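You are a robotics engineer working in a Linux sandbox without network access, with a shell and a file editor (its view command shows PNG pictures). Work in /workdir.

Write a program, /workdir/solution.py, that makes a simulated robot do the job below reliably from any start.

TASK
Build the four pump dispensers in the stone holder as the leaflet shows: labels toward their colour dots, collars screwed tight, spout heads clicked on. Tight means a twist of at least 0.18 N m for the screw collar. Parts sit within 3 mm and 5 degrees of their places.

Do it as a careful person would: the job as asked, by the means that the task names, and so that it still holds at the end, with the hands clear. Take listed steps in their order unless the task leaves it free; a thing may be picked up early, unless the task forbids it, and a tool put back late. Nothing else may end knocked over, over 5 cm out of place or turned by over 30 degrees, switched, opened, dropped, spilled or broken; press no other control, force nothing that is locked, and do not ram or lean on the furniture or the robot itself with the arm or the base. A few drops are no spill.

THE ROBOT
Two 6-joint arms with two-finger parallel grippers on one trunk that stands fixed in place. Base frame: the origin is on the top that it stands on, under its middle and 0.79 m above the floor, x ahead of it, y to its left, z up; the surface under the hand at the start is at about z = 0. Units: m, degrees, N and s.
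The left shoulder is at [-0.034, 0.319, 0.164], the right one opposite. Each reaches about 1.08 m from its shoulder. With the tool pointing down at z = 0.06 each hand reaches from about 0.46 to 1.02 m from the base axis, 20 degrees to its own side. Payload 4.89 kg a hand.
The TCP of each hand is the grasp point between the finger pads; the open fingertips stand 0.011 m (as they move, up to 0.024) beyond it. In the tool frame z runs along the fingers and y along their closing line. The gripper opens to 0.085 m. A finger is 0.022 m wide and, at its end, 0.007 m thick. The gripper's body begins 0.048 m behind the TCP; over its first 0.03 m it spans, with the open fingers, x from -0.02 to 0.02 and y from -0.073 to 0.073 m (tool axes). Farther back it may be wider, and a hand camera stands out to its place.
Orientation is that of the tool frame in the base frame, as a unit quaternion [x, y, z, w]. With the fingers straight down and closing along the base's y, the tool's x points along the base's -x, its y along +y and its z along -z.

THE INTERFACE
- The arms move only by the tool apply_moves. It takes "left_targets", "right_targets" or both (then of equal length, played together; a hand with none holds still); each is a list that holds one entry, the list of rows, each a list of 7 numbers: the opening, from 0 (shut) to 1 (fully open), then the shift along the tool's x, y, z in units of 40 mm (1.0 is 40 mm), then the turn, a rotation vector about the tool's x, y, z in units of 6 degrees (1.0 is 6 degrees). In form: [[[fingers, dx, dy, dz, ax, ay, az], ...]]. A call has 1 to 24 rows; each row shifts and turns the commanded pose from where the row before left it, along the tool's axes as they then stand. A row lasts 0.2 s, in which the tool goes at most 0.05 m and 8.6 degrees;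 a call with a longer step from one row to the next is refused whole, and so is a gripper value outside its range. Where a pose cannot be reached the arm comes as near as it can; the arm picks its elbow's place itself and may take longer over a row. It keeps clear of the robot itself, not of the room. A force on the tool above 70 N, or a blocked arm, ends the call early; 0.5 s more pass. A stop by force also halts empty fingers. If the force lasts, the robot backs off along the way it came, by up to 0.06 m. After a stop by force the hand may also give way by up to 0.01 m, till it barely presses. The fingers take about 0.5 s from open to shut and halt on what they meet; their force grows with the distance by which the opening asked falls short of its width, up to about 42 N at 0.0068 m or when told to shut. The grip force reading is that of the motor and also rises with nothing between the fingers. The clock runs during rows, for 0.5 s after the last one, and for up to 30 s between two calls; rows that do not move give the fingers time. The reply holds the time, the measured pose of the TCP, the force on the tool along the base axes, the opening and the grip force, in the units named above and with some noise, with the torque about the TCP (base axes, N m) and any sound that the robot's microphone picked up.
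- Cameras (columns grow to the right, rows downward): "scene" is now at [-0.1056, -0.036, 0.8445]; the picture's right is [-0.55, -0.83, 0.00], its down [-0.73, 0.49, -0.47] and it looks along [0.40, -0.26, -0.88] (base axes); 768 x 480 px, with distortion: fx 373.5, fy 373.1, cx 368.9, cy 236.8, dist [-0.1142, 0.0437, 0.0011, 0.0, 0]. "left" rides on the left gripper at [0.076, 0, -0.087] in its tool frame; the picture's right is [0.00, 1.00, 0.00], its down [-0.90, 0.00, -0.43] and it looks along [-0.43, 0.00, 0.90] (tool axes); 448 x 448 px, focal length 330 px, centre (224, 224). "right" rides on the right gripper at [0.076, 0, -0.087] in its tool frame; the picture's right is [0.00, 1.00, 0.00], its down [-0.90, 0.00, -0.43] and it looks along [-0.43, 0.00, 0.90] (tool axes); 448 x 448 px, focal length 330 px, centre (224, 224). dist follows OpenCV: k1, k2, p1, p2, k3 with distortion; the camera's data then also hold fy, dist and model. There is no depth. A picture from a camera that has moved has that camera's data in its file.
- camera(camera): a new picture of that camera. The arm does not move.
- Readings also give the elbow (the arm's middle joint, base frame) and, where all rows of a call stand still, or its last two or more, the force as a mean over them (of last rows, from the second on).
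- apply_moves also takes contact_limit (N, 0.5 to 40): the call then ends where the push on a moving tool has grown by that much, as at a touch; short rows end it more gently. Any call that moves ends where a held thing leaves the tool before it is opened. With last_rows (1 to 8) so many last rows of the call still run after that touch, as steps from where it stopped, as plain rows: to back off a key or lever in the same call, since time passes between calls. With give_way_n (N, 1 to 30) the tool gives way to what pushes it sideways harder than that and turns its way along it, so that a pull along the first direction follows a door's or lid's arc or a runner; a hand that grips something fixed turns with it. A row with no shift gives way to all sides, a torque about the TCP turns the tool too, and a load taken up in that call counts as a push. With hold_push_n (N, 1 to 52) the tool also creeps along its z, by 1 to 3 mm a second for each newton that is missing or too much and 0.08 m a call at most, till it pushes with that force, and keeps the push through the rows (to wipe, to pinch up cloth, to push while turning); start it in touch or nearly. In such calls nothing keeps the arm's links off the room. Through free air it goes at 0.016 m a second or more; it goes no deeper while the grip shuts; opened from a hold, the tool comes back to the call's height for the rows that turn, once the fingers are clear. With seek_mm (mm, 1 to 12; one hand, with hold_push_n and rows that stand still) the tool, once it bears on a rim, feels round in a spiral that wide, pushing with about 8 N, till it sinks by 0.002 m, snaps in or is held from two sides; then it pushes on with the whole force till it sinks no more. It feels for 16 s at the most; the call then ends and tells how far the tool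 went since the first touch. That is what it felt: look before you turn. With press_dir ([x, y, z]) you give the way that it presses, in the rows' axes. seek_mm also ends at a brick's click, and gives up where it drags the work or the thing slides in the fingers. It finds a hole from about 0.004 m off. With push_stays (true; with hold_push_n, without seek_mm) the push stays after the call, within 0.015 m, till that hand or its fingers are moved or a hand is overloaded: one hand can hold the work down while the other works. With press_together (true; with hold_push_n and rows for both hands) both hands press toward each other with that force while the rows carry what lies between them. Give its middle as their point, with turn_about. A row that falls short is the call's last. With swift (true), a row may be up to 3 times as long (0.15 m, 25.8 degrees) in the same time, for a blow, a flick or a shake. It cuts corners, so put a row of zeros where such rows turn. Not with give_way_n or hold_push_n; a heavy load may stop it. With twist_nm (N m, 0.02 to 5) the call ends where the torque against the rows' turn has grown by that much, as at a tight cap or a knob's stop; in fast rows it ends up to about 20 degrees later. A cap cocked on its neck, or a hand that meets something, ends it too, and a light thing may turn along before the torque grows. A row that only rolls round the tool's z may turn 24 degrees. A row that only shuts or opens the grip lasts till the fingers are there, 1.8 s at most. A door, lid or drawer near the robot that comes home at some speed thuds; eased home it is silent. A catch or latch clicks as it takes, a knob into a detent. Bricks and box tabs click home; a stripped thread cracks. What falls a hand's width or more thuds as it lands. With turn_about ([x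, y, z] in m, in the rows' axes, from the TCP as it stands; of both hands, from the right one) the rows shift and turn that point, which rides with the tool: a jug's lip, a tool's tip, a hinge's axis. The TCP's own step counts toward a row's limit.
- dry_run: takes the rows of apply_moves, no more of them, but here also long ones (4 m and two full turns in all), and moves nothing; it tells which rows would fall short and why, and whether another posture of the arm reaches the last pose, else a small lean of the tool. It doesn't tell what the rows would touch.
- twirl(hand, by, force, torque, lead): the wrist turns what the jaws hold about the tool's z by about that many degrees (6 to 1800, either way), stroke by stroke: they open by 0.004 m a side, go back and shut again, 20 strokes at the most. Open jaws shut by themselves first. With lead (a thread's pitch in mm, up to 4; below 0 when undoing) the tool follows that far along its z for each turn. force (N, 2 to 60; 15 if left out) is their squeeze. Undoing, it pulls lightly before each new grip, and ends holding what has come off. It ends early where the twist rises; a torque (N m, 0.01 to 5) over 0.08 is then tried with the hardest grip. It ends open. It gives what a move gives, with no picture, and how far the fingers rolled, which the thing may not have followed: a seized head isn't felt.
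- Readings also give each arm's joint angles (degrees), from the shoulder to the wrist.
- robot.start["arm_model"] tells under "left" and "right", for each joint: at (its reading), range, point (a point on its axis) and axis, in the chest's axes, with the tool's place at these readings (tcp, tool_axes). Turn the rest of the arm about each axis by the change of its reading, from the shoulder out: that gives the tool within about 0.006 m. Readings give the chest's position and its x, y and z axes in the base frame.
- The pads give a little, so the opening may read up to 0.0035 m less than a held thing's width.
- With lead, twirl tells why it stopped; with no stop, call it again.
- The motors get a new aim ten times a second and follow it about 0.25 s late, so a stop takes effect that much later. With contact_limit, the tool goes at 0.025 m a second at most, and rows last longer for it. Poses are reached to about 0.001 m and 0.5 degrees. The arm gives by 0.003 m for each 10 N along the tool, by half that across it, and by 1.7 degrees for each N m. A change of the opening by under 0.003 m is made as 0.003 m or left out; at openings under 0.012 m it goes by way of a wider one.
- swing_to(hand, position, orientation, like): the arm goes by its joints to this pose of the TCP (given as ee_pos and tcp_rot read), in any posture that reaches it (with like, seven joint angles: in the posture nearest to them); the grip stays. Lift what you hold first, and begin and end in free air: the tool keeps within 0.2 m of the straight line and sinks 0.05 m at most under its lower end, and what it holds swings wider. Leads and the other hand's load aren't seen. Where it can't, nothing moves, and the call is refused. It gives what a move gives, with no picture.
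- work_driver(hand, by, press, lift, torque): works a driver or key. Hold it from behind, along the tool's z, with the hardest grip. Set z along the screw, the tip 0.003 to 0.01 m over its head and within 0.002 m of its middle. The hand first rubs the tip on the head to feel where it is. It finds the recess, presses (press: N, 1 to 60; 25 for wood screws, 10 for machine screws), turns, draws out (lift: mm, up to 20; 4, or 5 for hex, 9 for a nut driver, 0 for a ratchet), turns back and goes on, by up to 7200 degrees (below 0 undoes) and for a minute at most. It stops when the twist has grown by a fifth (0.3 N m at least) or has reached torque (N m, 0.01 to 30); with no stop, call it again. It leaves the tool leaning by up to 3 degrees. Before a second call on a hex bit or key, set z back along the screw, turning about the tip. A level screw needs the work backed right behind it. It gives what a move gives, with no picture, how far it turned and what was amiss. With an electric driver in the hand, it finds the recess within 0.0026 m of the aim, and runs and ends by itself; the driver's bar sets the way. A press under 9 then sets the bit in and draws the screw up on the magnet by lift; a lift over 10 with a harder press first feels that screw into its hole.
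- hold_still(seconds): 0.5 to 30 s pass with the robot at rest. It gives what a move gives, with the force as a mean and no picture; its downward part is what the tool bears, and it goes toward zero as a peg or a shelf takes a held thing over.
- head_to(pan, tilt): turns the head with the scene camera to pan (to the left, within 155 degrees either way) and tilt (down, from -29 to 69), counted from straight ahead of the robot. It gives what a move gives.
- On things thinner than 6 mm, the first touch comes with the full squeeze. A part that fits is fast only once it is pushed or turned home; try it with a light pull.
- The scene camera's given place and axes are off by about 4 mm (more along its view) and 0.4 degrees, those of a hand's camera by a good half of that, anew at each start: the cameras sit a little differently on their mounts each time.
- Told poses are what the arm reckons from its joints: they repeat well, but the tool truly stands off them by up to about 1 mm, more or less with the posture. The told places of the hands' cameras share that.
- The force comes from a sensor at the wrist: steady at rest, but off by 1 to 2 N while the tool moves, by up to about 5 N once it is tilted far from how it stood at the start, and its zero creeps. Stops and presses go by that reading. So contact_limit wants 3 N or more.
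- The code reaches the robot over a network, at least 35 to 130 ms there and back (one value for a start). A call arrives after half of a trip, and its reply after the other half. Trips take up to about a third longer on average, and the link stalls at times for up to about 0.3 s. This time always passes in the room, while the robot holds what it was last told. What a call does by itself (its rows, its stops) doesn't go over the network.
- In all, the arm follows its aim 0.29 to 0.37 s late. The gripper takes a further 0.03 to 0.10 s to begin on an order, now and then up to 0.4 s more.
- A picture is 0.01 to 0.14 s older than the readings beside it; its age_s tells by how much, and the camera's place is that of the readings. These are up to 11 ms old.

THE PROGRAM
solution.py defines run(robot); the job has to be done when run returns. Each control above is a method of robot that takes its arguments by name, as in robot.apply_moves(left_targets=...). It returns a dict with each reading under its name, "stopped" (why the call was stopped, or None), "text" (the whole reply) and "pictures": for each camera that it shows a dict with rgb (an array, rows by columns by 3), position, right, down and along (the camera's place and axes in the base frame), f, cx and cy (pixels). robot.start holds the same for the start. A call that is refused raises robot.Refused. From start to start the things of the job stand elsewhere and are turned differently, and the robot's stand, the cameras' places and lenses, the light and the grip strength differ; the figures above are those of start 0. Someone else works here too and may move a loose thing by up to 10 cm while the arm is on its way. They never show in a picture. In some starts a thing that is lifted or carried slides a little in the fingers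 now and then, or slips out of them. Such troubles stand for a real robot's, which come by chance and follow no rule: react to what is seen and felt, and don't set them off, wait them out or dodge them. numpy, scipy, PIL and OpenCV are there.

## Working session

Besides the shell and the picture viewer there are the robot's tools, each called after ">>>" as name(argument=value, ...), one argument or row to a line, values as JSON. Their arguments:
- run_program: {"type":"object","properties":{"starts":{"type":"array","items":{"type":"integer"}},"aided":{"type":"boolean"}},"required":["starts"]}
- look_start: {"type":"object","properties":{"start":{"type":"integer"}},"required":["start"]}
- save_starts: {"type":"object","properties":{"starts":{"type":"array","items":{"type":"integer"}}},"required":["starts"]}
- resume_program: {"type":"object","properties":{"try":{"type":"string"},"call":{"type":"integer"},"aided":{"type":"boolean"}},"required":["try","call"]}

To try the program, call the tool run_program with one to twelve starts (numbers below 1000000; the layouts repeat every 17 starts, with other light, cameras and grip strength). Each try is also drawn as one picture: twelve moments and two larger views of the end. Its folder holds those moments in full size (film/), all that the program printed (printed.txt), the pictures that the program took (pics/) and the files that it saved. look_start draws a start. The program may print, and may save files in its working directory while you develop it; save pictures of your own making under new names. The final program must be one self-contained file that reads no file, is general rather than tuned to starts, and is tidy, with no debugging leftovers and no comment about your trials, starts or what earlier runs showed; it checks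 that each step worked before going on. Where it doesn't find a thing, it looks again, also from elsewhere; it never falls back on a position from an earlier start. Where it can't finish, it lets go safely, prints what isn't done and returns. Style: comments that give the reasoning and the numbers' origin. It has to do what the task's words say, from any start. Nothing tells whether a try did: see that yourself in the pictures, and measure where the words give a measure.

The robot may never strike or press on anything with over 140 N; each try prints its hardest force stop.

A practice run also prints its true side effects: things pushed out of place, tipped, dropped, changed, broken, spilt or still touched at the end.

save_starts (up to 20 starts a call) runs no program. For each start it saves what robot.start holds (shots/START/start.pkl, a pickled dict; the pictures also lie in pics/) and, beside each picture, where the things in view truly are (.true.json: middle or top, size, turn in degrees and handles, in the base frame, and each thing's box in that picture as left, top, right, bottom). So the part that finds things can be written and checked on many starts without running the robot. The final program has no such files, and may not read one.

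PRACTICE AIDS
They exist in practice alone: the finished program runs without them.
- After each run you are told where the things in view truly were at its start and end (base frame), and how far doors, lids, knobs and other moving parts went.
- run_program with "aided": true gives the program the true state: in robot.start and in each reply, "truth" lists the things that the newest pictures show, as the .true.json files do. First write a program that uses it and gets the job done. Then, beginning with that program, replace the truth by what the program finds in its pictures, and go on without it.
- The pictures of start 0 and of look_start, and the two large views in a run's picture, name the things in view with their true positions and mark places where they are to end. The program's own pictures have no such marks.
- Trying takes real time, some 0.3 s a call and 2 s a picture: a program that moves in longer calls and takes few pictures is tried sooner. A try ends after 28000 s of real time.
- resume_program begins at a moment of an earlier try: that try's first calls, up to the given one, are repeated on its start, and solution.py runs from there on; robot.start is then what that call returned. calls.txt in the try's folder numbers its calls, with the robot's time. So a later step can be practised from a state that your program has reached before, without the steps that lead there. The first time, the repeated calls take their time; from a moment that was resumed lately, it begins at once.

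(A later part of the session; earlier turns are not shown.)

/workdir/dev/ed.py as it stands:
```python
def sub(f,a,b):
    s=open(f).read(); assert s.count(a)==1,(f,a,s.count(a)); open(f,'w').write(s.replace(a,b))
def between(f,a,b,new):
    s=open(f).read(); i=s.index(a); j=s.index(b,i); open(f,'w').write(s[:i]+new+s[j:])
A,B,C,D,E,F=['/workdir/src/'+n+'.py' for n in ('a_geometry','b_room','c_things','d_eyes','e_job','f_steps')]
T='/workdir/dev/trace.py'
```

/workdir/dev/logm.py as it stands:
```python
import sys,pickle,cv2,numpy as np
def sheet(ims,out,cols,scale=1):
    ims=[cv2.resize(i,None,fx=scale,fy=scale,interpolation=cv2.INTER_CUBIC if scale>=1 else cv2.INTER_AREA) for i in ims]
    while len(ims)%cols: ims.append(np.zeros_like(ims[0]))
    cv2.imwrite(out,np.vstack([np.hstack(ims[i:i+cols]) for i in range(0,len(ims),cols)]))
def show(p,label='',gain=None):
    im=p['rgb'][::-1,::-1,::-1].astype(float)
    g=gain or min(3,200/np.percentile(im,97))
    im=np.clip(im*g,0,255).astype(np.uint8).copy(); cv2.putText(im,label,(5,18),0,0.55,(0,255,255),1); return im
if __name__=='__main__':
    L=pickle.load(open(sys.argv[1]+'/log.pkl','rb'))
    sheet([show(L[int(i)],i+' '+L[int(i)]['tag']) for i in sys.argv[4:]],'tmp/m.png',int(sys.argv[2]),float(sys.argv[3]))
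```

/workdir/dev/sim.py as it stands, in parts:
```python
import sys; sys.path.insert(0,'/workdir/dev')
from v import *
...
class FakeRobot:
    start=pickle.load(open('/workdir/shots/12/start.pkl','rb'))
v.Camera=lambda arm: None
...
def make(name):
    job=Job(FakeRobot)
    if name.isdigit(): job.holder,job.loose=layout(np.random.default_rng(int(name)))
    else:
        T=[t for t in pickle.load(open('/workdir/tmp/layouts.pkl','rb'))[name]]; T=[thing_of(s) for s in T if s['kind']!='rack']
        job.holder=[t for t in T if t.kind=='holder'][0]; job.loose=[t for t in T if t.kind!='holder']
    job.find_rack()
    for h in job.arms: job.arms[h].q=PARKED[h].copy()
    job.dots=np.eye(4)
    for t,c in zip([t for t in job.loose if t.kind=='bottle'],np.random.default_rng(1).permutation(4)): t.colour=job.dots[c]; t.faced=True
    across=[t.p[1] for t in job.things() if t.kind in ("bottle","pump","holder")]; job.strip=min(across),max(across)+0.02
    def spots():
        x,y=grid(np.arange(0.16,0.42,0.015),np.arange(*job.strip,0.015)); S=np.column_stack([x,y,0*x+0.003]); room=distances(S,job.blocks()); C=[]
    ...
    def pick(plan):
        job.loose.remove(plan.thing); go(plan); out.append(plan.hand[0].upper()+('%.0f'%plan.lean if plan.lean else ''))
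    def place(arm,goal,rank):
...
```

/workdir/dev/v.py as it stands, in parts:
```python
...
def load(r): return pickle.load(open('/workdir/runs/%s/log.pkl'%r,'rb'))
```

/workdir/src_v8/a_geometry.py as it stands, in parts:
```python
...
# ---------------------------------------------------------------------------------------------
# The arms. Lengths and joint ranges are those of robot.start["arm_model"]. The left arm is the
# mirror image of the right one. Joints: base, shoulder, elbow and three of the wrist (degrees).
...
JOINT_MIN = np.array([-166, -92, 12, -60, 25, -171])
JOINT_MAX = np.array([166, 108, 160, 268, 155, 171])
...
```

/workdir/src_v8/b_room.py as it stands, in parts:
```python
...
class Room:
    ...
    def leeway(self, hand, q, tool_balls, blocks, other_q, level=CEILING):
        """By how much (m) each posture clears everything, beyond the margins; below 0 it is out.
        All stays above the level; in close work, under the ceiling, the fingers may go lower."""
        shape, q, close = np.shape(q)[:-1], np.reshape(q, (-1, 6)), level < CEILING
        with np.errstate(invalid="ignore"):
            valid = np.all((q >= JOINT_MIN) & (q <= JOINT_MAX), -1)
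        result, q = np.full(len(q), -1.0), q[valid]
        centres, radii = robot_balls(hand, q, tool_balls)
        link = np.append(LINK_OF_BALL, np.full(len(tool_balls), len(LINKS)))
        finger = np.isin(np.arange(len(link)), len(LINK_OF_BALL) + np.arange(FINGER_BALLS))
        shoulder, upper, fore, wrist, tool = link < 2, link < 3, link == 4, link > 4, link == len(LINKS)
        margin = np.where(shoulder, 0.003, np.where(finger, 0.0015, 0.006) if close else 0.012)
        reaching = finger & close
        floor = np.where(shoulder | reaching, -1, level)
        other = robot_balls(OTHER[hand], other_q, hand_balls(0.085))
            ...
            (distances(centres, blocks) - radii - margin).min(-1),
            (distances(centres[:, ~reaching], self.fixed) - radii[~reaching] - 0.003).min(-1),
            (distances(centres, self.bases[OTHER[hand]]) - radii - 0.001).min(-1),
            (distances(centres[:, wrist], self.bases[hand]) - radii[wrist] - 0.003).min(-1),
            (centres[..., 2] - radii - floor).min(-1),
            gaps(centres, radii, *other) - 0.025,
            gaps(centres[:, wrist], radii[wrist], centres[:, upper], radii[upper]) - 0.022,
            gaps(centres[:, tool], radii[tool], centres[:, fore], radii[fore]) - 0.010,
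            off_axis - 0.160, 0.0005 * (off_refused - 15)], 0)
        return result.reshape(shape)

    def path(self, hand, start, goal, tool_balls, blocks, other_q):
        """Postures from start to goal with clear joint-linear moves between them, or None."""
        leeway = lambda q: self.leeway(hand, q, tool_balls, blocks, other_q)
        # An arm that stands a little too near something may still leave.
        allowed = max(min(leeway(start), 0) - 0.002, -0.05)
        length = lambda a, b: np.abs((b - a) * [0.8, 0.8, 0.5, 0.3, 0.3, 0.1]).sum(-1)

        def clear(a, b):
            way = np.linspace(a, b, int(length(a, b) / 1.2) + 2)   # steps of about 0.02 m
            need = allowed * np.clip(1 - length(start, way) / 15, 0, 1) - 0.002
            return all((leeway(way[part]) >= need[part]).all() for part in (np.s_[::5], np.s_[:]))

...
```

```bash
cd /workdir && export OMP_NUM_THREADS=1 OPENBLAS_NUM_THREADS=1 && cp -r src src_v9 && python3 - <<'E'
import sys; sys.path.insert(0,'/workdir/dev')
from ed import *
sub(B,'''        with np.errstate(invalid="ignore"):
            valid = np.all((q >= JOINT_MIN) & (q <= JOINT_MAX), -1)
''','''        # A degree to a joint's end counts as a millimetre, so that an arm just beyond may come back.
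        to_end = 0.001 * np.nan_to_num(np.minimum(q - JOINT_MIN, JOINT_MAX - q), nan=-180).min(-1)
        valid = to_end > -0.01
''')
sub(B,'''off_axis - 0.160, 0.0005 * (off_refused - 15)], 0)''','''off_axis - 0.160, 0.0005 * (off_refused - 15), to_end[valid]], 0)''')
import pickle
s=pickle.load(open('shots/12/start.pkl','rb'))
for j in s['arm_model']['right']['joints'] if 'joints' in s['arm_model']['right'] else []: print(j)
print(s['arm_model']['right'].keys())
L=pickle.load(open('tmp/layouts.pkl','rb')); print(list(L))
E
cat dev/mk.sh
sed -i "s/out.append(plan.hand\[0\].upper()+('%.0f'%plan.lean if plan.lean else ''))/el=min(hover(plan.hand,plan.thing,*plan.grip)[2],job.arms[plan.hand].q[2]); out.append(plan.hand[0].upper()+('%.0f'%plan.lean if plan.lean else '')+('<e%.0f>'%el if el<26 else ''))/" dev/sim.py; head -20 dev/v.py
```

```text
dict_keys(['at', 'range', 'point', 'axis', 'slides', 'tcp', 'tool_axes'])
['s0', 's3', 's13', 's14', 's16', 's5', 's7', 's9', 's2', 's4', 's6', 's8', 's10', 's11', 's1', 's15']
#!/bin/bash
# mk.sh [extra files]: builds solution.py from src plus the given development files
cd /workdir; cat src/[a-f]_*.py "$@" > solution.py; python3 -m py_compile solution.py && echo built
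import sys,pickle,glob,time; sys.path.insert(0,'/workdir/dev')
from logm import sheet
for f in sorted(glob.glob('/workdir/src/[a-f]_*.py')): exec(compile(open(f).read(),f,'exec'))
np.set_printoptions(precision=2,suppress=True,linewidth=200)
NAMES = {'stone holder':'holder','square bottle':'bottle','dip tube pump':'pump','screw collar':'collar','spout head':'head'}
def truth(d):
    out=[]
    for t in d['truth']:
        if t['name'] in NAMES and t['tilt']<8:
            k=NAMES[t['name']]; th=Thing(k,np.array(t['centre'])-HEIGHT[k]/2*UP,t['yaw'])
            if k=='head': th.p=th.at(0,0.010,0)
            out.append(th)
    return out
def thing_of(s):
    t=Thing(s['kind'],s['p'],axes=s['axes']); t.pocket=s['pocket']; t.shape=s['shape'] if s['kind']=='rack' else SHAPES[s['kind']][-len(s['shape']):]; return t
def things(d): return [thing_of(s) for s in d['things']]
def mkpic(d,mount=None):
    place,cax=mount or d.get('mount') or (CAMERA_PLACE,CAMERA_AXES)
    A=np.array([d['right'],d['down'],d['along']]).T@CAMERA_AXES.T
    A=Rotation.from_matrix(A).as_matrix()
```

```bash
cd /workdir && export OMP_NUM_THREADS=1 OPENBLAS_NUM_THREADS=1 && python3 -c "
import pickle
s=pickle.load(open('shots/12/start.pkl','rb')); print(s['arm_model']['right']['range'], s['arm_model']['left']['range'])"; (python3 dev/sim.py s0 s3 s13 s14 s16 s5 s7 s9 > tmp/simA.txt 2>&1 &  python3 dev/sim.py s2 s4 s6 s8 s10 s11 s1 s15 > tmp/simB.txt 2>&1; wait); cat tmp/simA.txt tmp/simB.txt
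```

```text
[[-170.0, 170.0], [-95.0, 112.0], [0.0, 0.0], [2.0, 164.0], [-66.0, 273.0], [-170.0, 170.0], [-175.0, 175.0]] [[-170.0, 170.0], [-95.0, 112.0], [0.0, 0.0], [2.0, 164.0], [-66.0, 273.0], [-170.0, 170.0], [-175.0, 175.0]]
s0 rack -0.49 near 0.288 L L L L | R R R15 R25 | R R15 L15 R35 sr4 sr1 sr1 sr61 | R R R R | 22s
s3 rack -0.39 near 0.297 L L L L | L<e18> R R R25 | R R L L sl4 sl1 sl1 sl2 | L L L L15 | 26s
s13 rack -0.44 near 0.243 L L L L | R R R15 R25 | R R R15 R35 sr3 sr1 sr1 sr2 | R R R R | 22s
s14 rack -0.55 near 0.172 L L L L | L35<e23> L35<e26> L45 L45 | L25<e24> L15<e19> L25 L25<e25> sl6 sl1 sl1 sl1 | L L L L | 78s
s16 rack -0.50 near 0.250 L L15 L L | R R R15 R25 | R R R15 L25 sl4 sl1 sl1 sl1 | L L L L | 22s
s5 rack -0.39 near 0.288 L L L L | R R R R25 | R R L R35 sr4 sr1 sr1 sr1 | R R R R | 27s
s7 rack -0.49 near 0.188 L L L R(spot [ 0.41 -0.15]) L | R15 R25 L25 L35 | L L<e16> L15 L25 sl3 sl1 sl1 sl2 | L L L L | 78s
s9 rack -0.49 near 0.238 R25 R R R25(spot [ 0.4  -0.07]) R | R R R15 R25 | R R R25 L25 sl4 sl1 sl1 sl1 | L L L L | 32s
s2 rack -0.49 near 0.221 L L L L | R R R15 R25 | R R R15 L25 sl4 sl1 sl1 sl1 | L L L L | 34s
s4 rack -0.59 near 0.281 R R R R | R R R R | R R R R15 sr3 sr1 sr1 sr1 | R R R R | 30s
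s6 rack -0.49 near 0.225 L L L L | R R R15 R25 | R R R15 L15 sl8 sl1 sl2 sl2 | L L L R25 | 35s
s8 rack -0.39 near 0.374 L L L L | L<e19> R R R25 | R R L L15 sl7 sl1 sl1 sl1 | L L L L | 25s
s10 rack -0.39 near 0.233 L L L L | R R R R25 | R L L L15<e22> sl2 sl1 sl1 sl1 | L L L L15 | 25s
s11 rack -0.49 near 0.244 L L L L | R R R15 R25 | R R L25 L25 sl8 sl2 sl2 sl2 | L L L L | 24s
s1 rack -0.49 near 0.217 L L L L | R R R15 R25 | R R R25 L25 sl3 sl1 sl1 sl1 | L L L L | 38s
s15 rack -0.49 near 0.302 L L L L | R R R15 R25 | R R R25 L25 sl4 sl1 sl1 sl43 | L L L L | 28s
```

```bash
cd /workdir && cat runs/041_start123/printed.txt; grep -n "" runs/041_start123/calls.txt | sed -n 360,430p | cut -c1-220
```

```text
Once more: a head does not go in.
Once more: a head does not go in.
Trouble: a head slipped out of the fingers.
All four dispensers are built.
360:360 1080.2 s apply_moves
361:361 1082.2 s apply_moves
362:362 1082.3 s camera
363:363 1084.1 s apply_moves
364:364 1086.0 s apply_moves
365:365 1087.1 s apply_moves
366:366 1087.3 s camera
367:367 1089.1 s apply_moves
368:368 1090.2 s apply_moves
369:369 1091.5 s apply_moves
370:370 1092.8 s apply_moves
371:371 1094.5 s apply_moves
372:372 1095.6 s apply_moves
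373:373 1096.9 s apply_moves
374:374 1097.1 s camera
375:375 1105.1 s apply_moves
376:376 1105.2 s camera
377:377 1110.4 s apply_moves
378:378 1111.5 s apply_moves
379:379 1111.7 s camera
380:380 1114.3 s apply_moves
381:381 1115.4 s apply_moves
382:382 1117.3 s apply_moves
383:383 1118.4 s apply_moves
384:384 1118.6 s camera
385:385 1121.4 s apply_moves
386:386 1127.1 s apply_moves
387:387 1127.2 s camera
388:388 1129.4 s apply_moves
389:389 1131.1 s apply_moves
390:390 1131.3 s camera
391:391 1132.9 s apply_moves
392:392 1134.4 s apply_moves
393:393 1136.1 s apply_moves
394:394 1137.2 s apply_moves
395:395 1138.5 s apply_moves
396:396 1138.7 s camera
397:397 1144.0 s apply_moves
398:398 1144.2 s camera
399:399 1149.6 s apply_moves
400:400 1150.7 s apply_moves
401:401 1150.9 s camera
402:402 1153.1 s apply_moves
403:403 1154.2 s apply_moves
404:404 1156.3 s apply_moves
405:405 1157.5 s apply_moves
406:406 1157.6 s camera
407:407 1160.3 s apply_moves
408:408 1163.7 s apply_moves
409:409 1164.6 s apply_moves
410:410 1165.8 s apply_moves
411:411 1166.9 s apply_moves
412:412 1168.3 s apply_moves
413:413 1168.4 s camera
414:414 1178.8 s apply_moves
415:415 1178.9 s camera
416:416 1183.5 s apply_moves
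417:417 1183.7 s camera
418:418 1200.1 s apply_moves
419:419 1200.3 s camera
420:420 1208.4 s apply_moves
421:421 1209.8 s apply_moves
422:422 1214.0 s apply_moves
423:423 1214.2 s camera
424:424 1219.4 s apply_moves
425:425 1220.6 s apply_moves
426:426 1220.7 s camera
427:427 1222.7 s apply_moves
428:428 1223.8 s apply_moves
429:429 1225.5 s apply_moves
430:430 1226.7 s apply_moves
```

```bash
cd /workdir && export OMP_NUM_THREADS=1 OPENBLAS_NUM_THREADS=1 && python3 - <<'E'
import sys; sys.path.insert(0,'/workdir/dev')
from ed import *
sub(B,"valid = to_end > -0.01\n","valid = to_end > -0.015\n")
sub(B,'''        leeway = lambda q: self.leeway(hand, q, tool_balls, blocks, other_q)
''','''        if np.isnan(goal).any():   # out of reach
            return None
        leeway = lambda q: self.leeway(hand, q, tool_balls, blocks, other_q)
''')
E
ls runs/041_start123/pics | grep png | sed -n 100,150p | tr '\n' ' '; cat dev/sheet.py; cat src/d_eyes.py | sed -n 1,260p
```

```text
445_right.png 448_right.png 453_right.png 460_right.png 462_right.png 464_right.png 467_right.png 471_left.png 474_left.png 479_left.png 487_left.png 495_left.png 505_left.png 513_left.png 521_left.png 523_left.png 526_left.png 529_left.png 534_left.png 537_left.png 541_left.png 548_left.png 551_left.png 554_left.png 559_left.png 562_left.png 567_left.png 573_left.png """sheet.py out run first count : contact sheet of the program's pictures"""
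import sys, glob, re
from PIL import Image, ImageDraw
out, run, a, n = sys.argv[1], sys.argv[2], int(sys.argv[3]), int(sys.argv[4])
files = sorted(glob.glob(f'/workdir/runs/{run}/pics/*.png'), key=lambda f:int(re.findall(r'(\d+)_',f.split('/')[-1])[0]))
files = [f for f in files if 'scene' not in f][a:a+n]
W=256; N=7
sheet = Image.new('RGB', (W*N, W*((len(files)+N-1)//N)))
for k, f in enumerate(files):
    im = Image.open(f).convert('RGB').resize((W,W)).point(lambda v: 255*(v/255)**0.7); ImageDraw.Draw(im).text((4,4), f'{a+k}: '+f.split('/')[-1], fill=(255,255,0))
    sheet.paste(im, (k%N*W, k//N*W))
sheet.save(out)


# ---------------------------------------------------------------------------------------------
# Seeing. A part is found and measured by laying the edges of its shape over those of pictures.
# ---------------------------------------------------------------------------------------------
CAMERA_PLACE = np.array([0.076, 0.0, -0.087])                              # as given, tool frame
CAMERA_AXES = turn("y", -25.5) @ np.array([[0, -1, 0], [1, 0, 0], [0, 0, 1.0]])   # right, down, along
# A thing is there if this share of its edges is. Clutter mimics a small shape more easily than a big one.
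SURE = {"holder": 0.3, "bottle": 0.45, "pump": 0.48, "collar": 0.48, "head": 0.48}
CLEAR_EDGE = 0.06   # change of brightness per pixel, as a share of it, that counts as a full edge
# Spots on each thing that are dark or pale in any light: holes, black and white plastic, stone.
TONES = {"holder": ("pale", [(x, y, HOLDER_TOP) for x in (-0.068, 0, 0.068) for y in (-0.03, 0.03)]),
         "bottle": ("dark", [(0, 0, 0.093)]), "pump": ("pale", [(0, 0, 0.072), (0, 0, 0.095)]),
         "collar": ("dark", [(0, 0, 0.015)]), "head": ("dark", [(0, 0, 0.012), (0, -0.022, 0.016)])}
SIGHT = np.append([0.0015, 0.003, 0.005, 0.008], np.arange(0.012, 0.16, 0.005))   # steps along a ray


def shape_edges(shape, eye):
    """Points on the edges of a shape as seen from the eye, and the edges' directions."""
    points, directions = [], []
    for solid, shown in shape:
        around, outward, loop = outline(solid)
        bottom, top = solid[7:]
        facing = ((eye - around) * outward).sum(1) > 0
        for letter, z, part in (("t", top, np.s_[:]), ("b", bottom, np.s_[:]), ("o", top, facing != (eye[2] > top))):
            if letter in shown:
                points.append(around[part] + z * UP)
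                directions.append(np.cross(UP, outward[part]))
        if "s" in shown and facing.any():
            off = wrap(bearing(loop - eye[:2]) - bearing(solid[:2] - eye[:2]))
            heights = np.arange(bottom + 0.001, top - 0.0005, 0.001)
            for x, y in loop[[off.argmin(), off.argmax()]]:
                points.append([x, y, 0] + np.outer(heights, UP))
                directions.append(np.tile(UP, (len(heights), 1)))
    return np.vstack(points), np.vstack(directions)


class View:
    """What a hand's camera has in sight from p; hand lists the fingers and their load."""

    def __init__(self, data, p, axes, hand):
        self.f, self.centre, self.size = data["f"], np.array([data["cx"], data["cy"]]), len(data["rgb"])
        self.p, self.axes, self.hand = p, axes, hand

    def project(self, points):
        v = (points - self.p) @ self.axes
        return self.centre - 0.5 + self.f * v[..., :2] / np.maximum(v[..., 2:], 0.01)

    def pixels(self, points):
        """Rows and columns; what lies outside the picture comes to its border, which is not free."""
        pixels = np.rint(self.project(points)).clip(0, self.size - 1).astype(int)
        return pixels[..., 1], pixels[..., 0]

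    def faces(self, thing):
        """Whether the thing is in the picture or near its border."""
        return abs(self.project(thing.middle) - self.centre).max() < 0.75 * self.size

    def shows(self, points, things, framed=True):
        """Which of the points lie in the picture with none of the things in front of them."""
        pixels = self.project(points)
        shown = ((pixels > 4) & (pixels < self.size - 5)).all(-1) | (not framed)
        sight = unit(self.p - points)
        far = shown & framed & (np.linalg.norm(self.p - points, axis=-1) > 0.24)   # their rays end before the hand
        if far.any():
            shown[far] = self.free[self.pixels(points[far])]
        for thing in things:
            if shown.any():
                ray = points[shown, None] + SIGHT[:, None] * sight[shown, None]
                shown[shown] = thing.depth(ray).max(-1) < 0.0002
        return shown

    def free(self):
        """Where the camera sees past the hand, worked out for squares of four pixels."""
        v, u = grid(*[np.arange(2.0, self.size, 4)] * 2)
        rays = unit(np.column_stack([u - self.centre[0], v - self.centre[1], 0 * u + self.f])) @ self.axes.T
        return self.shows(self.p + 0.19 * rays, self.hand).reshape(self.size // 4, -1).repeat(4, 0).repeat(4, 1)

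    def edges(self, thing, others, spacing=2.0, framed=True):
        """The thing's edge points in sight, about so many pixels apart, and their normals in
        the picture."""
        points, directions = shape_edges(thing.shape, (self.p - thing.p) @ thing.axes)
        points, directions = thing.p + points @ thing.axes.T, directions @ thing.axes.T
        pixels = self.project(points)
        steps = np.minimum(np.linalg.norm(np.diff(pixels, axis=0), axis=1), spacing)
        keep = np.diff(np.append(0, np.cumsum(steps)) // spacing, prepend=-1) > 0
        keep[keep] = self.shows(points[keep], [thing] + near(thing, others), framed)
        # Rims that are seen edge-on fall onto one line, which is to count once.
        keep = np.flatnonzero(keep)[np.unique(pixels[keep] // spacing @ [1, 10000], return_index=True)[1]]
        along = unit(self.project(points[keep] + 0.0001 * directions[keep]) - pixels[keep])
        return points[keep], along[:, ::-1] * [1, -1]


class Picture(View):
    def __init__(self, data, p, axes, hand):
        super().__init__(data, p, axes, hand)
        self.rgb = data["rgb"].astype(np.float32)
        smooth = cv2.GaussianBlur(self.rgb, (0, 0), 0.7)
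        self.slopes = [cv2.Scharr(smooth, -1, *d, scale=1 / 32) for d in ((1, 0), (0, 1))]
        # Edges are judged against the brightness around them; the added share keeps grain out.
        self.level = cv2.GaussianBlur(self.rgb.mean(-1), (0, 0), 3) + 0.25 * np.median(self.rgb.mean(-1)) + 4
        self.maps = {}

    def bench(self):
        """How bright the bench is, which fills most of the picture."""
        return np.median(self.rgb.max(-1)[self.free])

    def tones(self):
        """Where the picture is dark and where it is pale."""
        smooth = cv2.blur(self.rgb, (3, 3))
        most, least = smooth.max(-1), smooth.min(-1)
        return {"dark": minimum_filter(most, 5) < 0.65 * self.bench,
                "pale": maximum_filter((least > 0.6 * self.bench) & (least > 0.65 * most), 5)}

    @staticmethod
    def sample(image, pixels, smooth=cv2.INTER_LINEAR):
        flat = pixels.reshape(len(pixels), -1, 2).astype(np.float32)
        values = cv2.remap(image, flat, None, smooth, borderMode=cv2.BORDER_REPLICATE)
        return values.reshape(pixels.shape[:-1] + image.shape[2:])

    @staticmethod
    def strength(dx, dy, nx, ny):
        """How strongly the colours change along a normal, and along it only."""
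        size = lambda v: np.sqrt((v * v).mean(-1))
        return size(dx * nx + dy * ny) - 0.7 * size(dx * ny - dy * nx)

    def without(self, things):
        """A copy in which the edges of these things are wiped out, so that they mislead no search."""
        keep = np.ones(self.rgb.shape[:2], np.float32)
        for thing in (t for t in things if t.kind in SHAPES and self.faces(t)):
            keep[self.pixels(self.edges(thing, things, 1.0)[0])] = 0
        other = copy.copy(self)
        other.slopes, other.maps = [slope * minimum_filter(keep, 4)[..., None] for slope in self.slopes], {}
        return other

    def edge_maps(self, slack):
        """For eight directions, how clear an edge there is within so many pixels."""
        if slack not in self.maps:
            angles = np.arange(8, dtype=np.float32) * np.pi / 8
            maps = np.array([self.strength(*self.slopes, np.cos(a), np.sin(a)) / self.level for a in angles])
            maps = maximum_filter(np.clip(maps / CLEAR_EDGE, 0, 1), (1, 2 * slack + 1, 2 * slack + 1))
            self.maps[slack] = maps - 0.5 * np.roll(maps, 4, 0)   # print has edges every way
        return self.maps[slack]

    def nearest_edges(self, points, normals, reach):
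        """For each point, the offset (pixels) along its normal to the best edge, and how clear it is."""
        offsets = np.arange(-reach, reach + 0.1, 0.25)
        pixels = self.project(points)
        line = pixels[:, None] + offsets[:, None] * normals[:, None]
        dx, dy = (self.sample(slope, line, cv2.INTER_CUBIC) for slope in self.slopes)
        strength = self.strength(dx, dy, normals[:, None, :1], normals[:, None, 1:])
        strength = strength / self.sample(self.level, pixels)[:, None] / CLEAR_EDGE
        before, here, after = strength[:, :-2], strength[:, 1:-1], strength[:, 2:]
        peaks = np.where((here >= before) & (here > after), np.maximum(here, 0), 0)
        best = np.arange(len(points)), (np.sqrt(peaks) * (1 - 0.6 * (offsets[1:-1] / reach) ** 2)).argmax(1)
        bend = np.maximum(2 * here[best] - before[best] - after[best], 1e-6)
        between = np.clip(0.5 * (after[best] - before[best]) / bend, -0.5, 0.5)
        return offsets[1:-1][best[1]] + 0.25 * between, np.minimum(peaks[best], 1)

    def share_of(self, thing, others):
        """The share of the thing's edges that the picture shows where they should be, and how many
        points that rests on. Their worst direction counts half: a straight line fits anything."""
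        points, normals = self.edges(thing, others + self.hand)
        if len(points) < 12:
            return 0.0, 0
        offsets, clear = self.nearest_edges(points, normals, 2.5)
        found = clear * (abs(offsets) < 1.25)
        across = np.cos(np.radians(bearing(normals)[:, None] - np.arange(0, 180, 15))) ** 4
        return np.sqrt(found.mean() * (found @ across / (across.sum(0) + 0.5)).min()), len(points)

    def colours_at(self, points, thing, others):
        """The colours of those points on a thing that are in sight."""
        return self.rgb[self.pixels(points[self.shows(points, [thing] + near(thing, others) + self.hand)])]


def near(thing, others):
    """Those of the others that are near enough to hide some of the thing."""
    span = lambda t: 0.14 if t.kind in ("holder", "rack", "hand") else 0.07
    return [t for t in others if np.linalg.norm((t.p - thing.p)[:2]) < span(t) + span(thing)]


def fit(thing, pictures, others, spread, frame=np.eye(3), pivot=None, reaches=(3, 2.5, 2, 1.5, 1.5)):
    """The thing, moved till its edges lie on those in the pictures. spread tells how far off it
    may be: three shifts (m) and three turns (degrees) along the frame's axes. An edge is looked
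    for within reach (pixels), which narrows from round to round."""
    spread = np.append(spread[:3], np.radians(spread[3:]))
    pivot = thing.middle if pivot is None else pivot
    change, first = np.zeros(6), thing
    for reach in reaches:
        slopes, offsets, weights = [], [], []
        for picture in pictures:
            points, normals = picture.edges(thing, others + picture.hand)
            if len(points):
                offset, clear = picture.nearest_edges(points, normals, reach)
                arms = points - pivot - frame @ change[:3]
                moves = [np.broadcast_to(a, arms.shape) for a in frame.T] + [np.cross(a, arms) for a in frame.T]
                shifts = picture.project(points + 1e-5 * np.array(moves)) - picture.project(points)
                slopes.append((shifts * normals).sum(-1).T / 1e-5)
                offsets.append(offset)
                weights.append(clear)
        if sum(map(len, offsets)) < 12:
            return None
        slopes, offsets, clear = np.vstack(slopes) * spread, np.concatenate(offsets), np.concatenate(weights)
        step, prior = np.zeros(6), change / np.maximum(spread, 1e-9)
        for _ in range(6):   # neighbouring points err alike: four of them weigh as one of 0.5 pixels
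            weight = clear / (1 + ((offsets - slopes @ step) / (0.4 * reach)) ** 2) ** 2
            step = np.linalg.solve(slopes.T * weight @ slopes + np.eye(6), slopes.T @ (weight * offsets) - prior)
        change = change + step * spread
        swing = Rotation.from_rotvec(frame @ change[3:]).as_matrix()
        thing = first.moved(pivot + frame @ change[:3] + swing @ (first.p - pivot), swing @ first.axes)
    shares, counts = np.array([picture.share_of(thing, others) for picture in pictures]).T
    thing.score, thing.count = shares @ counts / max(counts.sum(), 1), counts.sum()
    return thing


def match(thing, pictures, others, shifts, slack, held=False):
    """How well the pictures show the thing, give or take slack (m), at each of these shifts from
    where it is; from 0 to 1."""
    found, looked, most = np.zeros(len(shifts)), 0, 12
    for picture in (picture for picture in pictures if picture.faces(thing)):
        blur = int(np.clip(np.rint(slack * picture.f / np.linalg.norm(thing.middle - picture.p) - 0.5), 1, 5))
        points, normals = picture.edges(thing, others + picture.hand * held, 1.5 + blur, framed=False)
        v, u = picture.pixels(points + shifts[:, None])
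        shown = np.ones(v.shape, bool) if held else picture.free[v, u]
        directions = np.rint(bearing(normals) / 22.5).astype(int) % 8
        found += (picture.edge_maps(blur)[directions, v, u] * shown).sum(1)
        looked, most = looked + shown.sum(1), max(most, len(points))
    return found / np.maximum(looked, 0.7 * most)   # a glimpse of a corner is not enough


def has_tones(thing, picture, shifts):
    """Whether the picture shows the thing's place, at each shift, and is as dark or pale there
    as the thing would make it."""
    tone, spots = TONES[thing.kind]
    if thing.kind in ("bottle", "collar") and thing.lying:   # its dark hole only shows from above
        return picture.free[picture.pixels(thing.middle + shifts)]
    pixels = [picture.pixels(thing.at(*spot) + shifts) for spot in spots]
    shown, fits = np.array([picture.free[at] for at in pixels]), np.array([picture.tones[tone][at] for at in pixels])
    return (shown.mean(0) > 0.7) & (fits | ~shown).all(0)


def settle_on(thing, pictures, others, height=0.003):
    """The thing, fitted as one that rests on something. Round things keep their yaw."""
    tilt, yaw = 8 * thing.fallen, 6 * (thing.fallen or thing.kind not in ROUND)
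    return fit(thing, [picture for picture in pictures if picture.faces(thing)], others,
               [0.004, 0.004, height * (thing.kind != "holder"), tilt, tilt, yaw], reaches=(5, 3.5, 2.5, 2, 1.5, 1.5))


def lattice(low, high, step):
    """Points a step apart between two corners; on the bench if these have no height."""
    return np.column_stack(grid(*[np.arange(a, b, step) for a, b in zip(low, high)], *[[0.0]] * (3 - len(low))))


def solid_to(kind, others):
    """Those of the others that such a part can't be in: a collar may be round a pump."""
    return [t for t in others if (kind, t.kind) != ("collar", "pump")]
```

```bash
cd /workdir && sed -n 260,500p src/d_eyes.py; cat dev/trace.py dev/x_fast.py
```

```text
def guess_among(poses, pictures, others, places, step):
    """Things that the pictures roughly show: each has one of the poses, shifted to one of the
    places, which are a step apart. The likeliest come first."""
    blocks = [b for t in solid_to(poses[0].kind, others) for b in t.blocks()]
    places = places[distances(places + np.mean([pose.middle for pose in poses], 0), blocks) > 0.003]
    # Over a cell of 0.09 m, a thing looks much the same.
    cells = (places - places.min(0, initial=1)) // [0.09, 0.09, 0.06] @ [10000, 100, 1]
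    guesses = []
    for pose in poses:
        likely = np.any([has_tones(pose, picture, places) for picture in pictures], 0)
        likely &= places[:, 2] + pose.floor > -0.005
        for cell in np.unique(cells[likely]):
            here = places[likely & (cells == cell)]
            scores = match(pose.turned(shift=here.mean(0)), pictures, [], here - here.mean(0), 0.7 * step)
            for _ in range(3):
                if scores.max() > 0.15:
                    guesses.append(pose.turned(shift=here[scores.argmax()]))
                    guesses[-1].score = scores.max()
                scores = scores * (np.linalg.norm(here - here[scores.argmax()], axis=1) > 0.02)
    return sorted(guesses, key=lambda guess: -guess.score)


def is_shown(thing, pictures):
    """Whether a fitted thing has both its edges and its tones in the pictures."""
    return thing.score > SURE[thing.kind] and any(has_tones(thing, picture, np.zeros(3)) for picture in pictures)


def search(poses, pictures, others, places, step, count):
    """Up to count such things, each fitted to the pictures; the clearest first."""
    # Many guesses at one place count less, to leave room for other places.
    guesses = guess_among(poses, pictures, others, places, step)[:1000]
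    middles = np.reshape([guess.middle for guess in guesses], (-1, 3))
    rivals = np.tril(np.linalg.norm(middles - middles[:, None], axis=-1) < 0.012).sum(1)
    order = np.argsort(0.08 * rivals - [guess.score for guess in guesses])[:4 * count + 8 + 12 * poses[0].fallen]
    found = []
    for thing in sorted(filter(None, (settle_on(guesses[i], pictures, others) for i in order)), key=lambda t: -t.score):
        if len(found) < count and not any(map(thing.overlaps, solid_to(thing.kind, others + found))):
            thing = settle_on(thing, pictures, others + found)   # those found so far may hide some of it
            if thing and is_shown(thing, pictures):
                found.append(thing)
    return found


def merit(thing, pictures):
    """How much of the pictures' edges a fitted thing accounts for, beyond the third or so that
    chance gives. Only its neck tells a bottle's ends apart."""
    telling = max(p.share_of(thing.piece(NECK), [thing])[0] for p in pictures) if thing.kind == "bottle" else 1
    return (min(thing.score, 2 * telling) - 0.3) * np.sqrt(thing.count)


def identify(guess, pictures, others):
    """The part that close pictures show near a guess, turned any way; or None. It looks much the
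    same from its other end or spun about its axis, so the best fit has to beat those poses too."""
    poses, best, fits = any_poses(guess.kind) + rest_poses(guess.kind, fallen=True) + [guess], guess, []
    for count in (20, 10, 6):
        places = lattice(best.middle - [0.018, 0.018, 0.012], best.middle + [0.019, 0.019, 0.033], 0.003)
        guesses = guess_among([pose.turned(shift=-pose.middle) for pose in poses], pictures, others, places, 0.003)
        fits += [t for t in (settle_on(g, pictures, others) for g in guesses[:count])
                 if t and t.floor > -0.007 and not any(map(t.overlaps, solid_to(t.kind, others)))]
        best = max(fits, key=lambda t: merit(t, pictures), default=None)
        if not best or best.score < 0.35:
            return None
        tilts = np.concatenate([turn("x", [0, -12, 12, 180]), turn("y", [-12, 12])])
        spins = turn("z", range(0, 360 if guess.kind == "head" else 1, 10))
        poses = [best.turned(best.axes @ tilt @ spin @ best.axes.T) for tilt in tilts for spin in spins]
    return best if is_shown(best, pictures) else None


def aim_spout(head, picture, others, most=180):
    """The head, spun by up to so many degrees till its spout lies best on the picture's edges; None
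    if it shows nowhere. The round body has no say in this, and a hidden spout earns nothing."""
    spins, gains = np.arange(-most, most, 3), []
    screens, pixel = [head.piece(BODY)] + others + picture.hand, np.linalg.norm(head.middle - picture.p) / picture.f
    for axes in head.axes @ turn("z", spins):
        points, normals = picture.edges(head.piece(SPOUT).moved(head.p, axes), screens)
        offsets, clear = picture.nearest_edges(points, normals, 3) if len(points) else (np.zeros(0),) * 2
        # Millimetres of edge that show within 0.7 mm of their place, less the 40 % that chance may give.
        gains.append(2000 * pixel * (clear * (abs(offsets) < max(1.25, 0.0007 / pixel)) - 0.4).sum())
    best = np.argmax(gains - 0.02 * abs(spins))
    return head.piece(WHOLE).moved(head.p, head.axes @ turn("z", spins[best])) if gains[best] > 4 else None


def floor_under(thing, picture, others):
    """How high a standing part's foot is. The ground around it tells that better than its size in a
    picture does: a tray is grey, while the wooden bench has under a third as much blue as red."""
    if thing.kind == "pump":   # they hang 3 mm over their tray
        return TRAY + 0.003
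    around, outward, _ = outline(SHAPES[thing.kind][0][0])
    ground = picture.colours_at(thing.p + (around + 0.005 * outward) @ thing.axes.T, thing, others)
    grey = ground.min(1) > 0.6 * ground.max(1)
    return TRAY if grey.sum() > 0.66 * len(grey) else 0.0   # beside a tray, up to half of it is grey too


def measure(thing, pictures, others):
    """The thing as the pictures show it, if the last of them has it within about 10 mm of where
    it is thought to be; else None. A part in the holder has less play, and a known height."""
    fitted, spout, last = thing.pocket is not None, thing.kind == "head" and not thing.fallen, pictures[-1]
    steps = 0.0015 * (np.arange(-3, 4) if fitted else np.arange(-6, 7))
    shifts = np.column_stack(grid(steps, steps, [0.0]))
    any_way = fitted or spout or (thing.kind in ROUND and not thing.lying)
    turns, guesses = [0, -2, 2] if thing.kind == "holder" else [0] if any_way else [0, -8, 8], []
    thing = thing.piece(BODY) if spout else thing
    for guess in (thing.turned(turn("z", angle)) for angle in turns):
        scores = match(guess, [last], others, shifts, 0.001) - 5 * np.linalg.norm(shifts, axis=1)
        guesses.append((scores.max(), guess.turned(shift=shifts[scores.argmax()])))
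    height = 0 if fitted else 0.001 if thing.fallen else 0.003
    fits = [settle_on(guess, pictures, others, height) for _, guess in sorted(guesses, key=lambda g: -g[0])[:3]]
    seen = max(filter(None, fits), key=lambda t: t.score, default=None)
    if seen and not (fitted or thing.fallen or thing.kind == "holder"):   # along the line of sight onto its floor
        drop, sight = floor_under(seen, last, others) - seen.floor, seen.middle - last.p
        seen = settle_on(seen.turned(shift=sight * drop / sight[2]), pictures, others, 0)
    if seen and spout:
        seen = aim_spout(seen, last, others)
        seen = seen and settle_on(seen, pictures, others, 0)
    return seen if seen and last.share_of(seen, others)[0] >= SURE[thing.kind] else None


def in_hand(load, picture, carried):
    """The load, in the tool's frame, as it sits in the fingers; None if it isn't seen there. From
    one side, lower and farther off look much alike. So its place along the pads is measured while
    it still stands on its floor; once carried, it is taken to slide down or to turn between them."""
    tool = picture.hand[0]
    thing, bare = load.carried_by(tool.p, tool.axes), copy.copy(picture)
    bare.hand = [tool]
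    pads, along = tool.p + pinch_depth(load.kind) * tool.axes[:, 2], np.cross(tool.axes[:, 1], UP)
    spread = ([0.0004, 0.001, 0.002] if carried else [0.002, 0.001, 0.0003]) + [0.7, 1.5, 2 * (load.kind not in ROUND)]
    fitted = lambda guess: fit(guess, [bare], [], spread, np.column_stack([along, np.cross(UP, along), UP]), pads)
    x, y, down = grid(np.arange(-0.003, 0.0031, 0.001), [-0.001, 0, 0.001], np.arange(-0.006, 0.03, 0.001) * carried)
    shifts = np.unique(np.outer(x, along) + np.outer(y, tool.axes[:, 1]) - np.outer(down, UP), axis=0)
    thing, guesses = thing.piece(BODY if load.kind == "head" else WHOLE), []
    for tilt in range(-24, 25, 3) if carried else [0]:
        swing = Rotation.from_rotvec(tilt * tool.axes[:, 1], degrees=True).as_matrix()
        guess = thing.moved(pads + swing @ (thing.p - pads), swing @ thing.axes)
        scores = match(guess, [bare], [], shifts, 0.0006, held=True) - 40 * np.linalg.norm(shifts[:, :2], axis=1)
        guesses.append((scores.max() - 0.004 * abs(tilt), guess.turned(shift=shifts[scores.argmax()])))
    seen = fitted(thing)
    for _, guess in sorted(guesses, key=lambda g: -g[0])[:3]:
        other = fitted(guess)
        if other and (not seen or other.score > seen.score + 0.08):
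            seen = other
    if seen and load.kind == "head":   # it may have spun in the fingers, till its spout met one
        seen = fitted(aim_spout(seen, bare, [], 60) or seen.piece(WHOLE))
    return seen.seen_from(tool.p, tool.axes) if seen and seen.score > 0.35 else None


def hue(colours):
    """A colour by its ratios, which light changes little, and only a quarter of its brightness."""
    level = np.log(np.median(colours, 0) + 8)
    return level - 0.75 * level.mean()


def read_dots(holder, pictures, others):
    """Turns the holder's front to the side with the dots, and gives their colours."""
    readings = []
    for side in (holder, holder.turned(turn("z", 180))):
        patch = np.column_stack(grid([-0.002, 0, 0.002], [-0.002, 0, 0.002], [0])) @ side.axes.T
        dots = [side.at(x, DOT_Y, HOLDER_TOP) + patch for x in POCKET_X]
        colours = [np.vstack([picture.colours_at(dot, side, others) for picture in pictures]) for dot in dots]
        if min(map(len, colours)) >= 5:
            hues = np.array([hue(c) for c in colours])
            readings.append((hues.std(0).sum(), side.axes, hues))
    variety, axes, hues = max(readings, key=lambda reading: reading[0], default=(0, None, None))
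    if variety < 0.4:   # bare stone is much the same all along
        return None
    holder.axes = axes
    return hues


def label_on(side, picture, others):
    """How much brighter a bottle's front is inside a label's edges than 6 mm farther out, as a share
    of its brightness; NaN if that side is not in sight. Light and shade change little over so short
    a way: paper gives over 0.25, bare plastic under 0.15."""
    if unit(picture.p - side.at(*LABEL_MIDDLE)) @ -side.axes[:, 1] < 0.25:
        return np.nan
    steps, screens = [], [side] + near(side, others) + picture.hand
    for outward in np.array([(1, 0, 0), (-1, 0, 0), (0, 0, 1), (0, 0, -1)]):
        edge = LABEL_MIDDLE + outward * LABEL_HALF + np.outer(np.linspace(-0.012, 0.012, 13), abs(outward[::-1]))
        pairs = [side.p + (edge + offset * outward) @ side.axes.T for offset in (-0.003, 0.003)]
        shown = np.all([picture.shows(points, screens) for points in pairs], 0)
        if shown.sum() >= 6:
            paper, plastic = (picture.sample(picture.rgb, picture.project(points[shown])) for points in pairs)
            steps.append(np.median((paper - plastic).max(-1) / (paper.mean(-1) + 8)))
    return np.median(steps) if len(steps) > 2 else np.nan


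def read_bottle(bottle, pictures, others):
    """Notes the bottle's colour, and turns its front to the side that bears the label."""
    sides = [bottle.moved(bottle.p, bottle.axes @ turn("z", 90 * k)) for k in range(4)]
    shoulder = np.column_stack(grid(np.linspace(-0.014, 0.014, 7), [-0.015, -0.017], [0.0762]))
    body = np.vstack([picture.colours_at(side.p + shoulder @ side.axes.T, side, others)
                      for side in sides for picture in pictures])
    labels = [[label_on(side, picture, others) for side in sides] for picture in pictures]
    labels = np.ma.median(np.ma.masked_invalid(labels), 0).filled(-1)
    least = 0.1 if labels.min() > -1 else 0.23   # with all four sides seen, one of them has to be it
    if len(body) > 10 and labels.max() > max(least, 1.5 * np.sort(labels)[-2]):
        bottle.axes, bottle.colour, bottle.faced = sides[labels.argmax()].axes, hue(body), True


class Camera:
    """The camera on a hand."""

    def __init__(self, arm):
        self.arm, self.data = arm, arm.robot.start["pictures"][arm.hand]
        self.place, self.axes, self.score = CAMERA_PLACE, CAMERA_AXES, 0.5
        self.calibrate()

    def calibrate(self):
        """Finds how the camera truly sits on its mount, from a picture of the open fingers. It is
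        said to be off by about 2 mm and 0.25 degrees."""
        if self.score > 0.8 or self.arm.width < Arm.FULL - 0.001:
            return
        picture, pads = Picture(self.data, CAMERA_PLACE, CAMERA_AXES, []), Thing("pads", (0, 0, 0))
        shifts = np.column_stack(grid(*[np.arange(-0.008, 0.0081, 0.0007)] * 3))
        pads.p = shifts[match(pads, [picture], [], shifts, 0.0005, held=True).argmax()]
        pads = fit(pads, [picture], [], [0.004] * 3 + [0.35] * 3, pivot=pads.p + CAMERA_PLACE)
        if pads and pads.score > self.score:
            self.place, self.axes = pads.axes.T @ (CAMERA_PLACE - pads.p), pads.axes.T @ CAMERA_AXES
            self.score = pads.score

    def view(self, p, axes, kind=View):
        """What it has in sight with the tool in this pose."""
        hand = Thing("hand", p, axes=axes)
        hand.shape = hand_shape(self.arm.width)
        load = [self.arm.load.carried_by(p, axes)] if self.arm.load else []
        return kind(self.data, p + axes @ self.place, axes @ self.axes, [hand] + load)

    def take(self):
        self.data = self.arm.robot.camera(camera=self.arm.hand)["pictures"][self.arm.hand]
        self.calibrate()
        # The picture's own axes have more digits than the reading of the tool's.
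        told = np.column_stack([self.data[name] for name in ("right", "down", "along")])
        return self.view(self.arm.p, Rotation.from_matrix(told @ CAMERA_AXES.T).as_matrix(), Picture)


# ===== development trace: not part of the final program =====
import pickle as _pickle, time as _time, inspect as _inspect
np.set_printoptions(precision=1, suppress=True, linewidth=220)
_LOG, _NAMES = [], {'stone holder': 'holder', 'square bottle': 'bottle', 'dip tube pump': 'pump', 'screw collar': 'collar', 'spout head': 'head'}
_S = {'job': None, 'truth': [], 't0': _time.time(), 'c0': _time.process_time()}
class _Robot:
    def __init__(s, robot): s.r = robot; s.start = robot.start; s.Refused = robot.Refused; s.calls = 0; s.time = 0
    def __getattr__(s, name):
        def call(**k):
            s.calls += 1
            d = getattr(s.r, name)(**k)
            s.time = d.get('time', s.time)
            if name == 'camera': _S['truth'] = d.get('truth', [])
            else:
                extra = [l[:110] for l in d['text'].split('\n') if l and not l.startswith(('left_', 'right_', 'chest', 'head pan', 'time')) and 'joints allow' not in l and 'stops so far' not in l and 'changed by as much' not in l]
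                if d.get('stopped') and 'changed by as much' not in str(d['stopped']): extra.append(str(d['stopped'])[:150])
                if extra: print('      #%d t%.0f %s %s' % (s.calls, s.time, name, extra))
            return d
        return call
def _tag(): return '#%d t%.0f' % (_S['job'].robot.calls, _S['job'].robot.time)
def _desc(t): return 'None' if t is None else '%s %s y%.0f%s' % (t.kind, t.p * 1e3, t.direction, '' if t.axes[2, 2] > 0.9995 else ' tilt%.0f' % np.degrees(np.arccos(np.clip(t.axes[2, 2], -1, 1))))
def _err(t):
    if t is None: return ''
    c = t.at(0, -0.010 * (t.kind == 'head'), HEIGHT[t.kind] / 2)
    T = [x for x in _S['truth'] if _NAMES.get(x['name']) == t.kind and np.linalg.norm(np.array(x['centre']) - c) < 0.03]
    if not T: return ' (no truth)' if _S['truth'] else ''
    x = min(T, key=lambda x: np.linalg.norm(np.array(x['centre']) - c))
    return ' ERR %s%s%s' % ((c - x['centre']) * 1e3, '' if t.kind in ROUND else ' %.0f' % wrap(t.yaw - x['yaw']), ' truetilt %d' % x['tilt'] if x['tilt'] else '')
def _state(t): return t and dict(kind=t.kind, p=t.p.copy(), axes=t.axes.copy(), pocket=t.pocket, shape=t.shape, fallen=t.fallen)
def _wrap(owner, name, after=None, before=None):
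    f = owner[name] if isinstance(owner, dict) else getattr(owner, name)
    def g(*a, **k):
        if before: before(*a, **k)
        t = _time.process_time(); r = f(*a, **k); _S['dt'] = _time.process_time() - t
        if after: after(r, *a, **k)
        return r
    if isinstance(owner, dict): owner[name] = g
    else: setattr(owner, name, g)
def _took(pic, cam):
    pic.n = len(_LOG); arm = cam.arm
    _LOG.append(dict(cam.data, truth=_S['truth'], hand=arm.hand, tcp=arm.p.copy(), axes=arm.axes.copy(), width=arm.width, q=arm.q.copy(), mount=(cam.place, cam.axes),
                     load=_state(arm.load), things=[_state(t) for t in _S['job'].things()], call=_S['job'].robot.calls, tag=_inspect.stack()[2].function))
_wrap(Camera, 'take', _took)
_G = globals()
_wrap(_G, 'measure', lambda r, t, P, O: print('    measure pic%s %s%s' % ([p.n for p in P], _desc(t) + ' -> NONE' if r is None else '%s moved %s %.0f sc %.2f' % (t.kind, (r.p - t.p) * 1e3, wrap(r.direction - t.direction), P[-1].share_of(r, O)[0]), _err(r or t))))
_wrap(_G, 'in_hand', lambda r, t, P, c: print('    in_hand pic%d %s%s' % (P.n, 'NONE' if r is None else 'moved %s turn %s sc %.2f' % (P.hand[0].axes @ (r.p - t.p) * 1e3, Rotation.from_matrix(r.axes @ t.axes.T).as_rotvec(degrees=True), r.score), _err((r or t).carried_by(P.hand[0].p, P.hand[0].axes)))))
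_wrap(_G, 'search', lambda r, poses, P, *a: print('  search %s pic%s %.0fs' % (poses[0].kind, [p.n for p in P], _S['dt']), ''.join('\n      %s sc %.2f' % (_desc(t), t.score) for t in r)))
_wrap(_G, 'read_bottle', lambda r, b, P, O: print('    read', _desc(b), b.faced, None if b.colour is None else (b.colour * 100).astype(int)))
_wrap(_G, 'read_dots', lambda r, h, P, O: print('    dots', _desc(h), _err(h), None if r is None else (r * 100).astype(int).tolist()))
_wrap(Job, 'examine', lambda r, j, g: print('  EXAMINE', _tag(), _desc(g), '->', r and _desc(j.loose[-1]) + ' fallen %s sc %.2f' % (j.loose[-1].fallen, j.loose[-1].score) + _err(j.loose[-1])))
_wrap(Job, 'fell_home', lambda r, j, k, P: r and print('  FELL HOME', _tag(), k))
_wrap(Job, 'pick', before=lambda j, p: print('PICK', _tag(), p.hand, _desc(p.thing), 'heading %.0f lean %.0f cost %.0f ->' % (p.heading, p.lean, p.cost), p.goal.pocket, _desc(p.goal), 'cpu %.0f real %.0f' % (_time.process_time() - _S['c0'], _time.time() - _S['t0'])))
_wrap(Job, 'straighten', before=lambda j, h: print('STRAIGHTEN', _tag(), _desc(h)))
_wrap(Arm, 'seek', lambda r, a, f: print('    seek', _tag(), a.p * 1e3))
_wrap(Job, 'tighten', before=lambda j, k: print('TIGHTEN', _tag(), k))
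_wrap(Job, 'screwing_plan', lambda p, j, c: print('    screw', p and (p.hand, p.heading, round(p.cost))))
_wrap(Job, 'gauge', lambda r, j, a, c, ax: print('    gauge rise %.1f' % ((r - j.home('collar', c.pocket).p[2]) * 1e3)))
_wrap(Job, 'free_spots', lambda r, j: print('    spots', [(s[:2] * 1e3).astype(int).tolist() for s in r]))
_wrap(Job, 'recover', before=lambda j, t: print('  TIDY', _tag(), j.arms[j.hand].p * 1e3))
_wrap(Job, 'quarter_turn', before=lambda j, a: print('  QUARTER', _tag()))
_wrap(Arm, 'feel', lambda r, a, p, axes, force, o=None: print('    feel %s %s off %s f %s w %.1f' % (_tag(), r, (a.p - p) * 1e3, np.array(a.reply[a.hand + '_wrist_force']), a.width * 1e3)))
_run = run
def run(robot):
    init = Job.__init__
    def hook(j, r): _S['job'] = j; init(j, r); print('cameras', {h: (round(c.score, 2), (c.place - CAMERA_PLACE) * 1e3) for h, c in j.cameras.items()})
    Job.__init__ = hook
    try: _run(_Robot(robot))
    finally:
        _pickle.dump(_LOG, open('log.pkl', 'wb')); print('END', _tag(), 'cpu %.0f real %.0f' % (_time.process_time() - _S['c0'], _time.time() - _S['t0']))

def _no_tighten(self, pocket):
    self.tight[pocket] = True
Job.tighten = _no_tighten
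```

```bash
cd /workdir && dev/mk.sh dev/trace.py
```

```text
built
```

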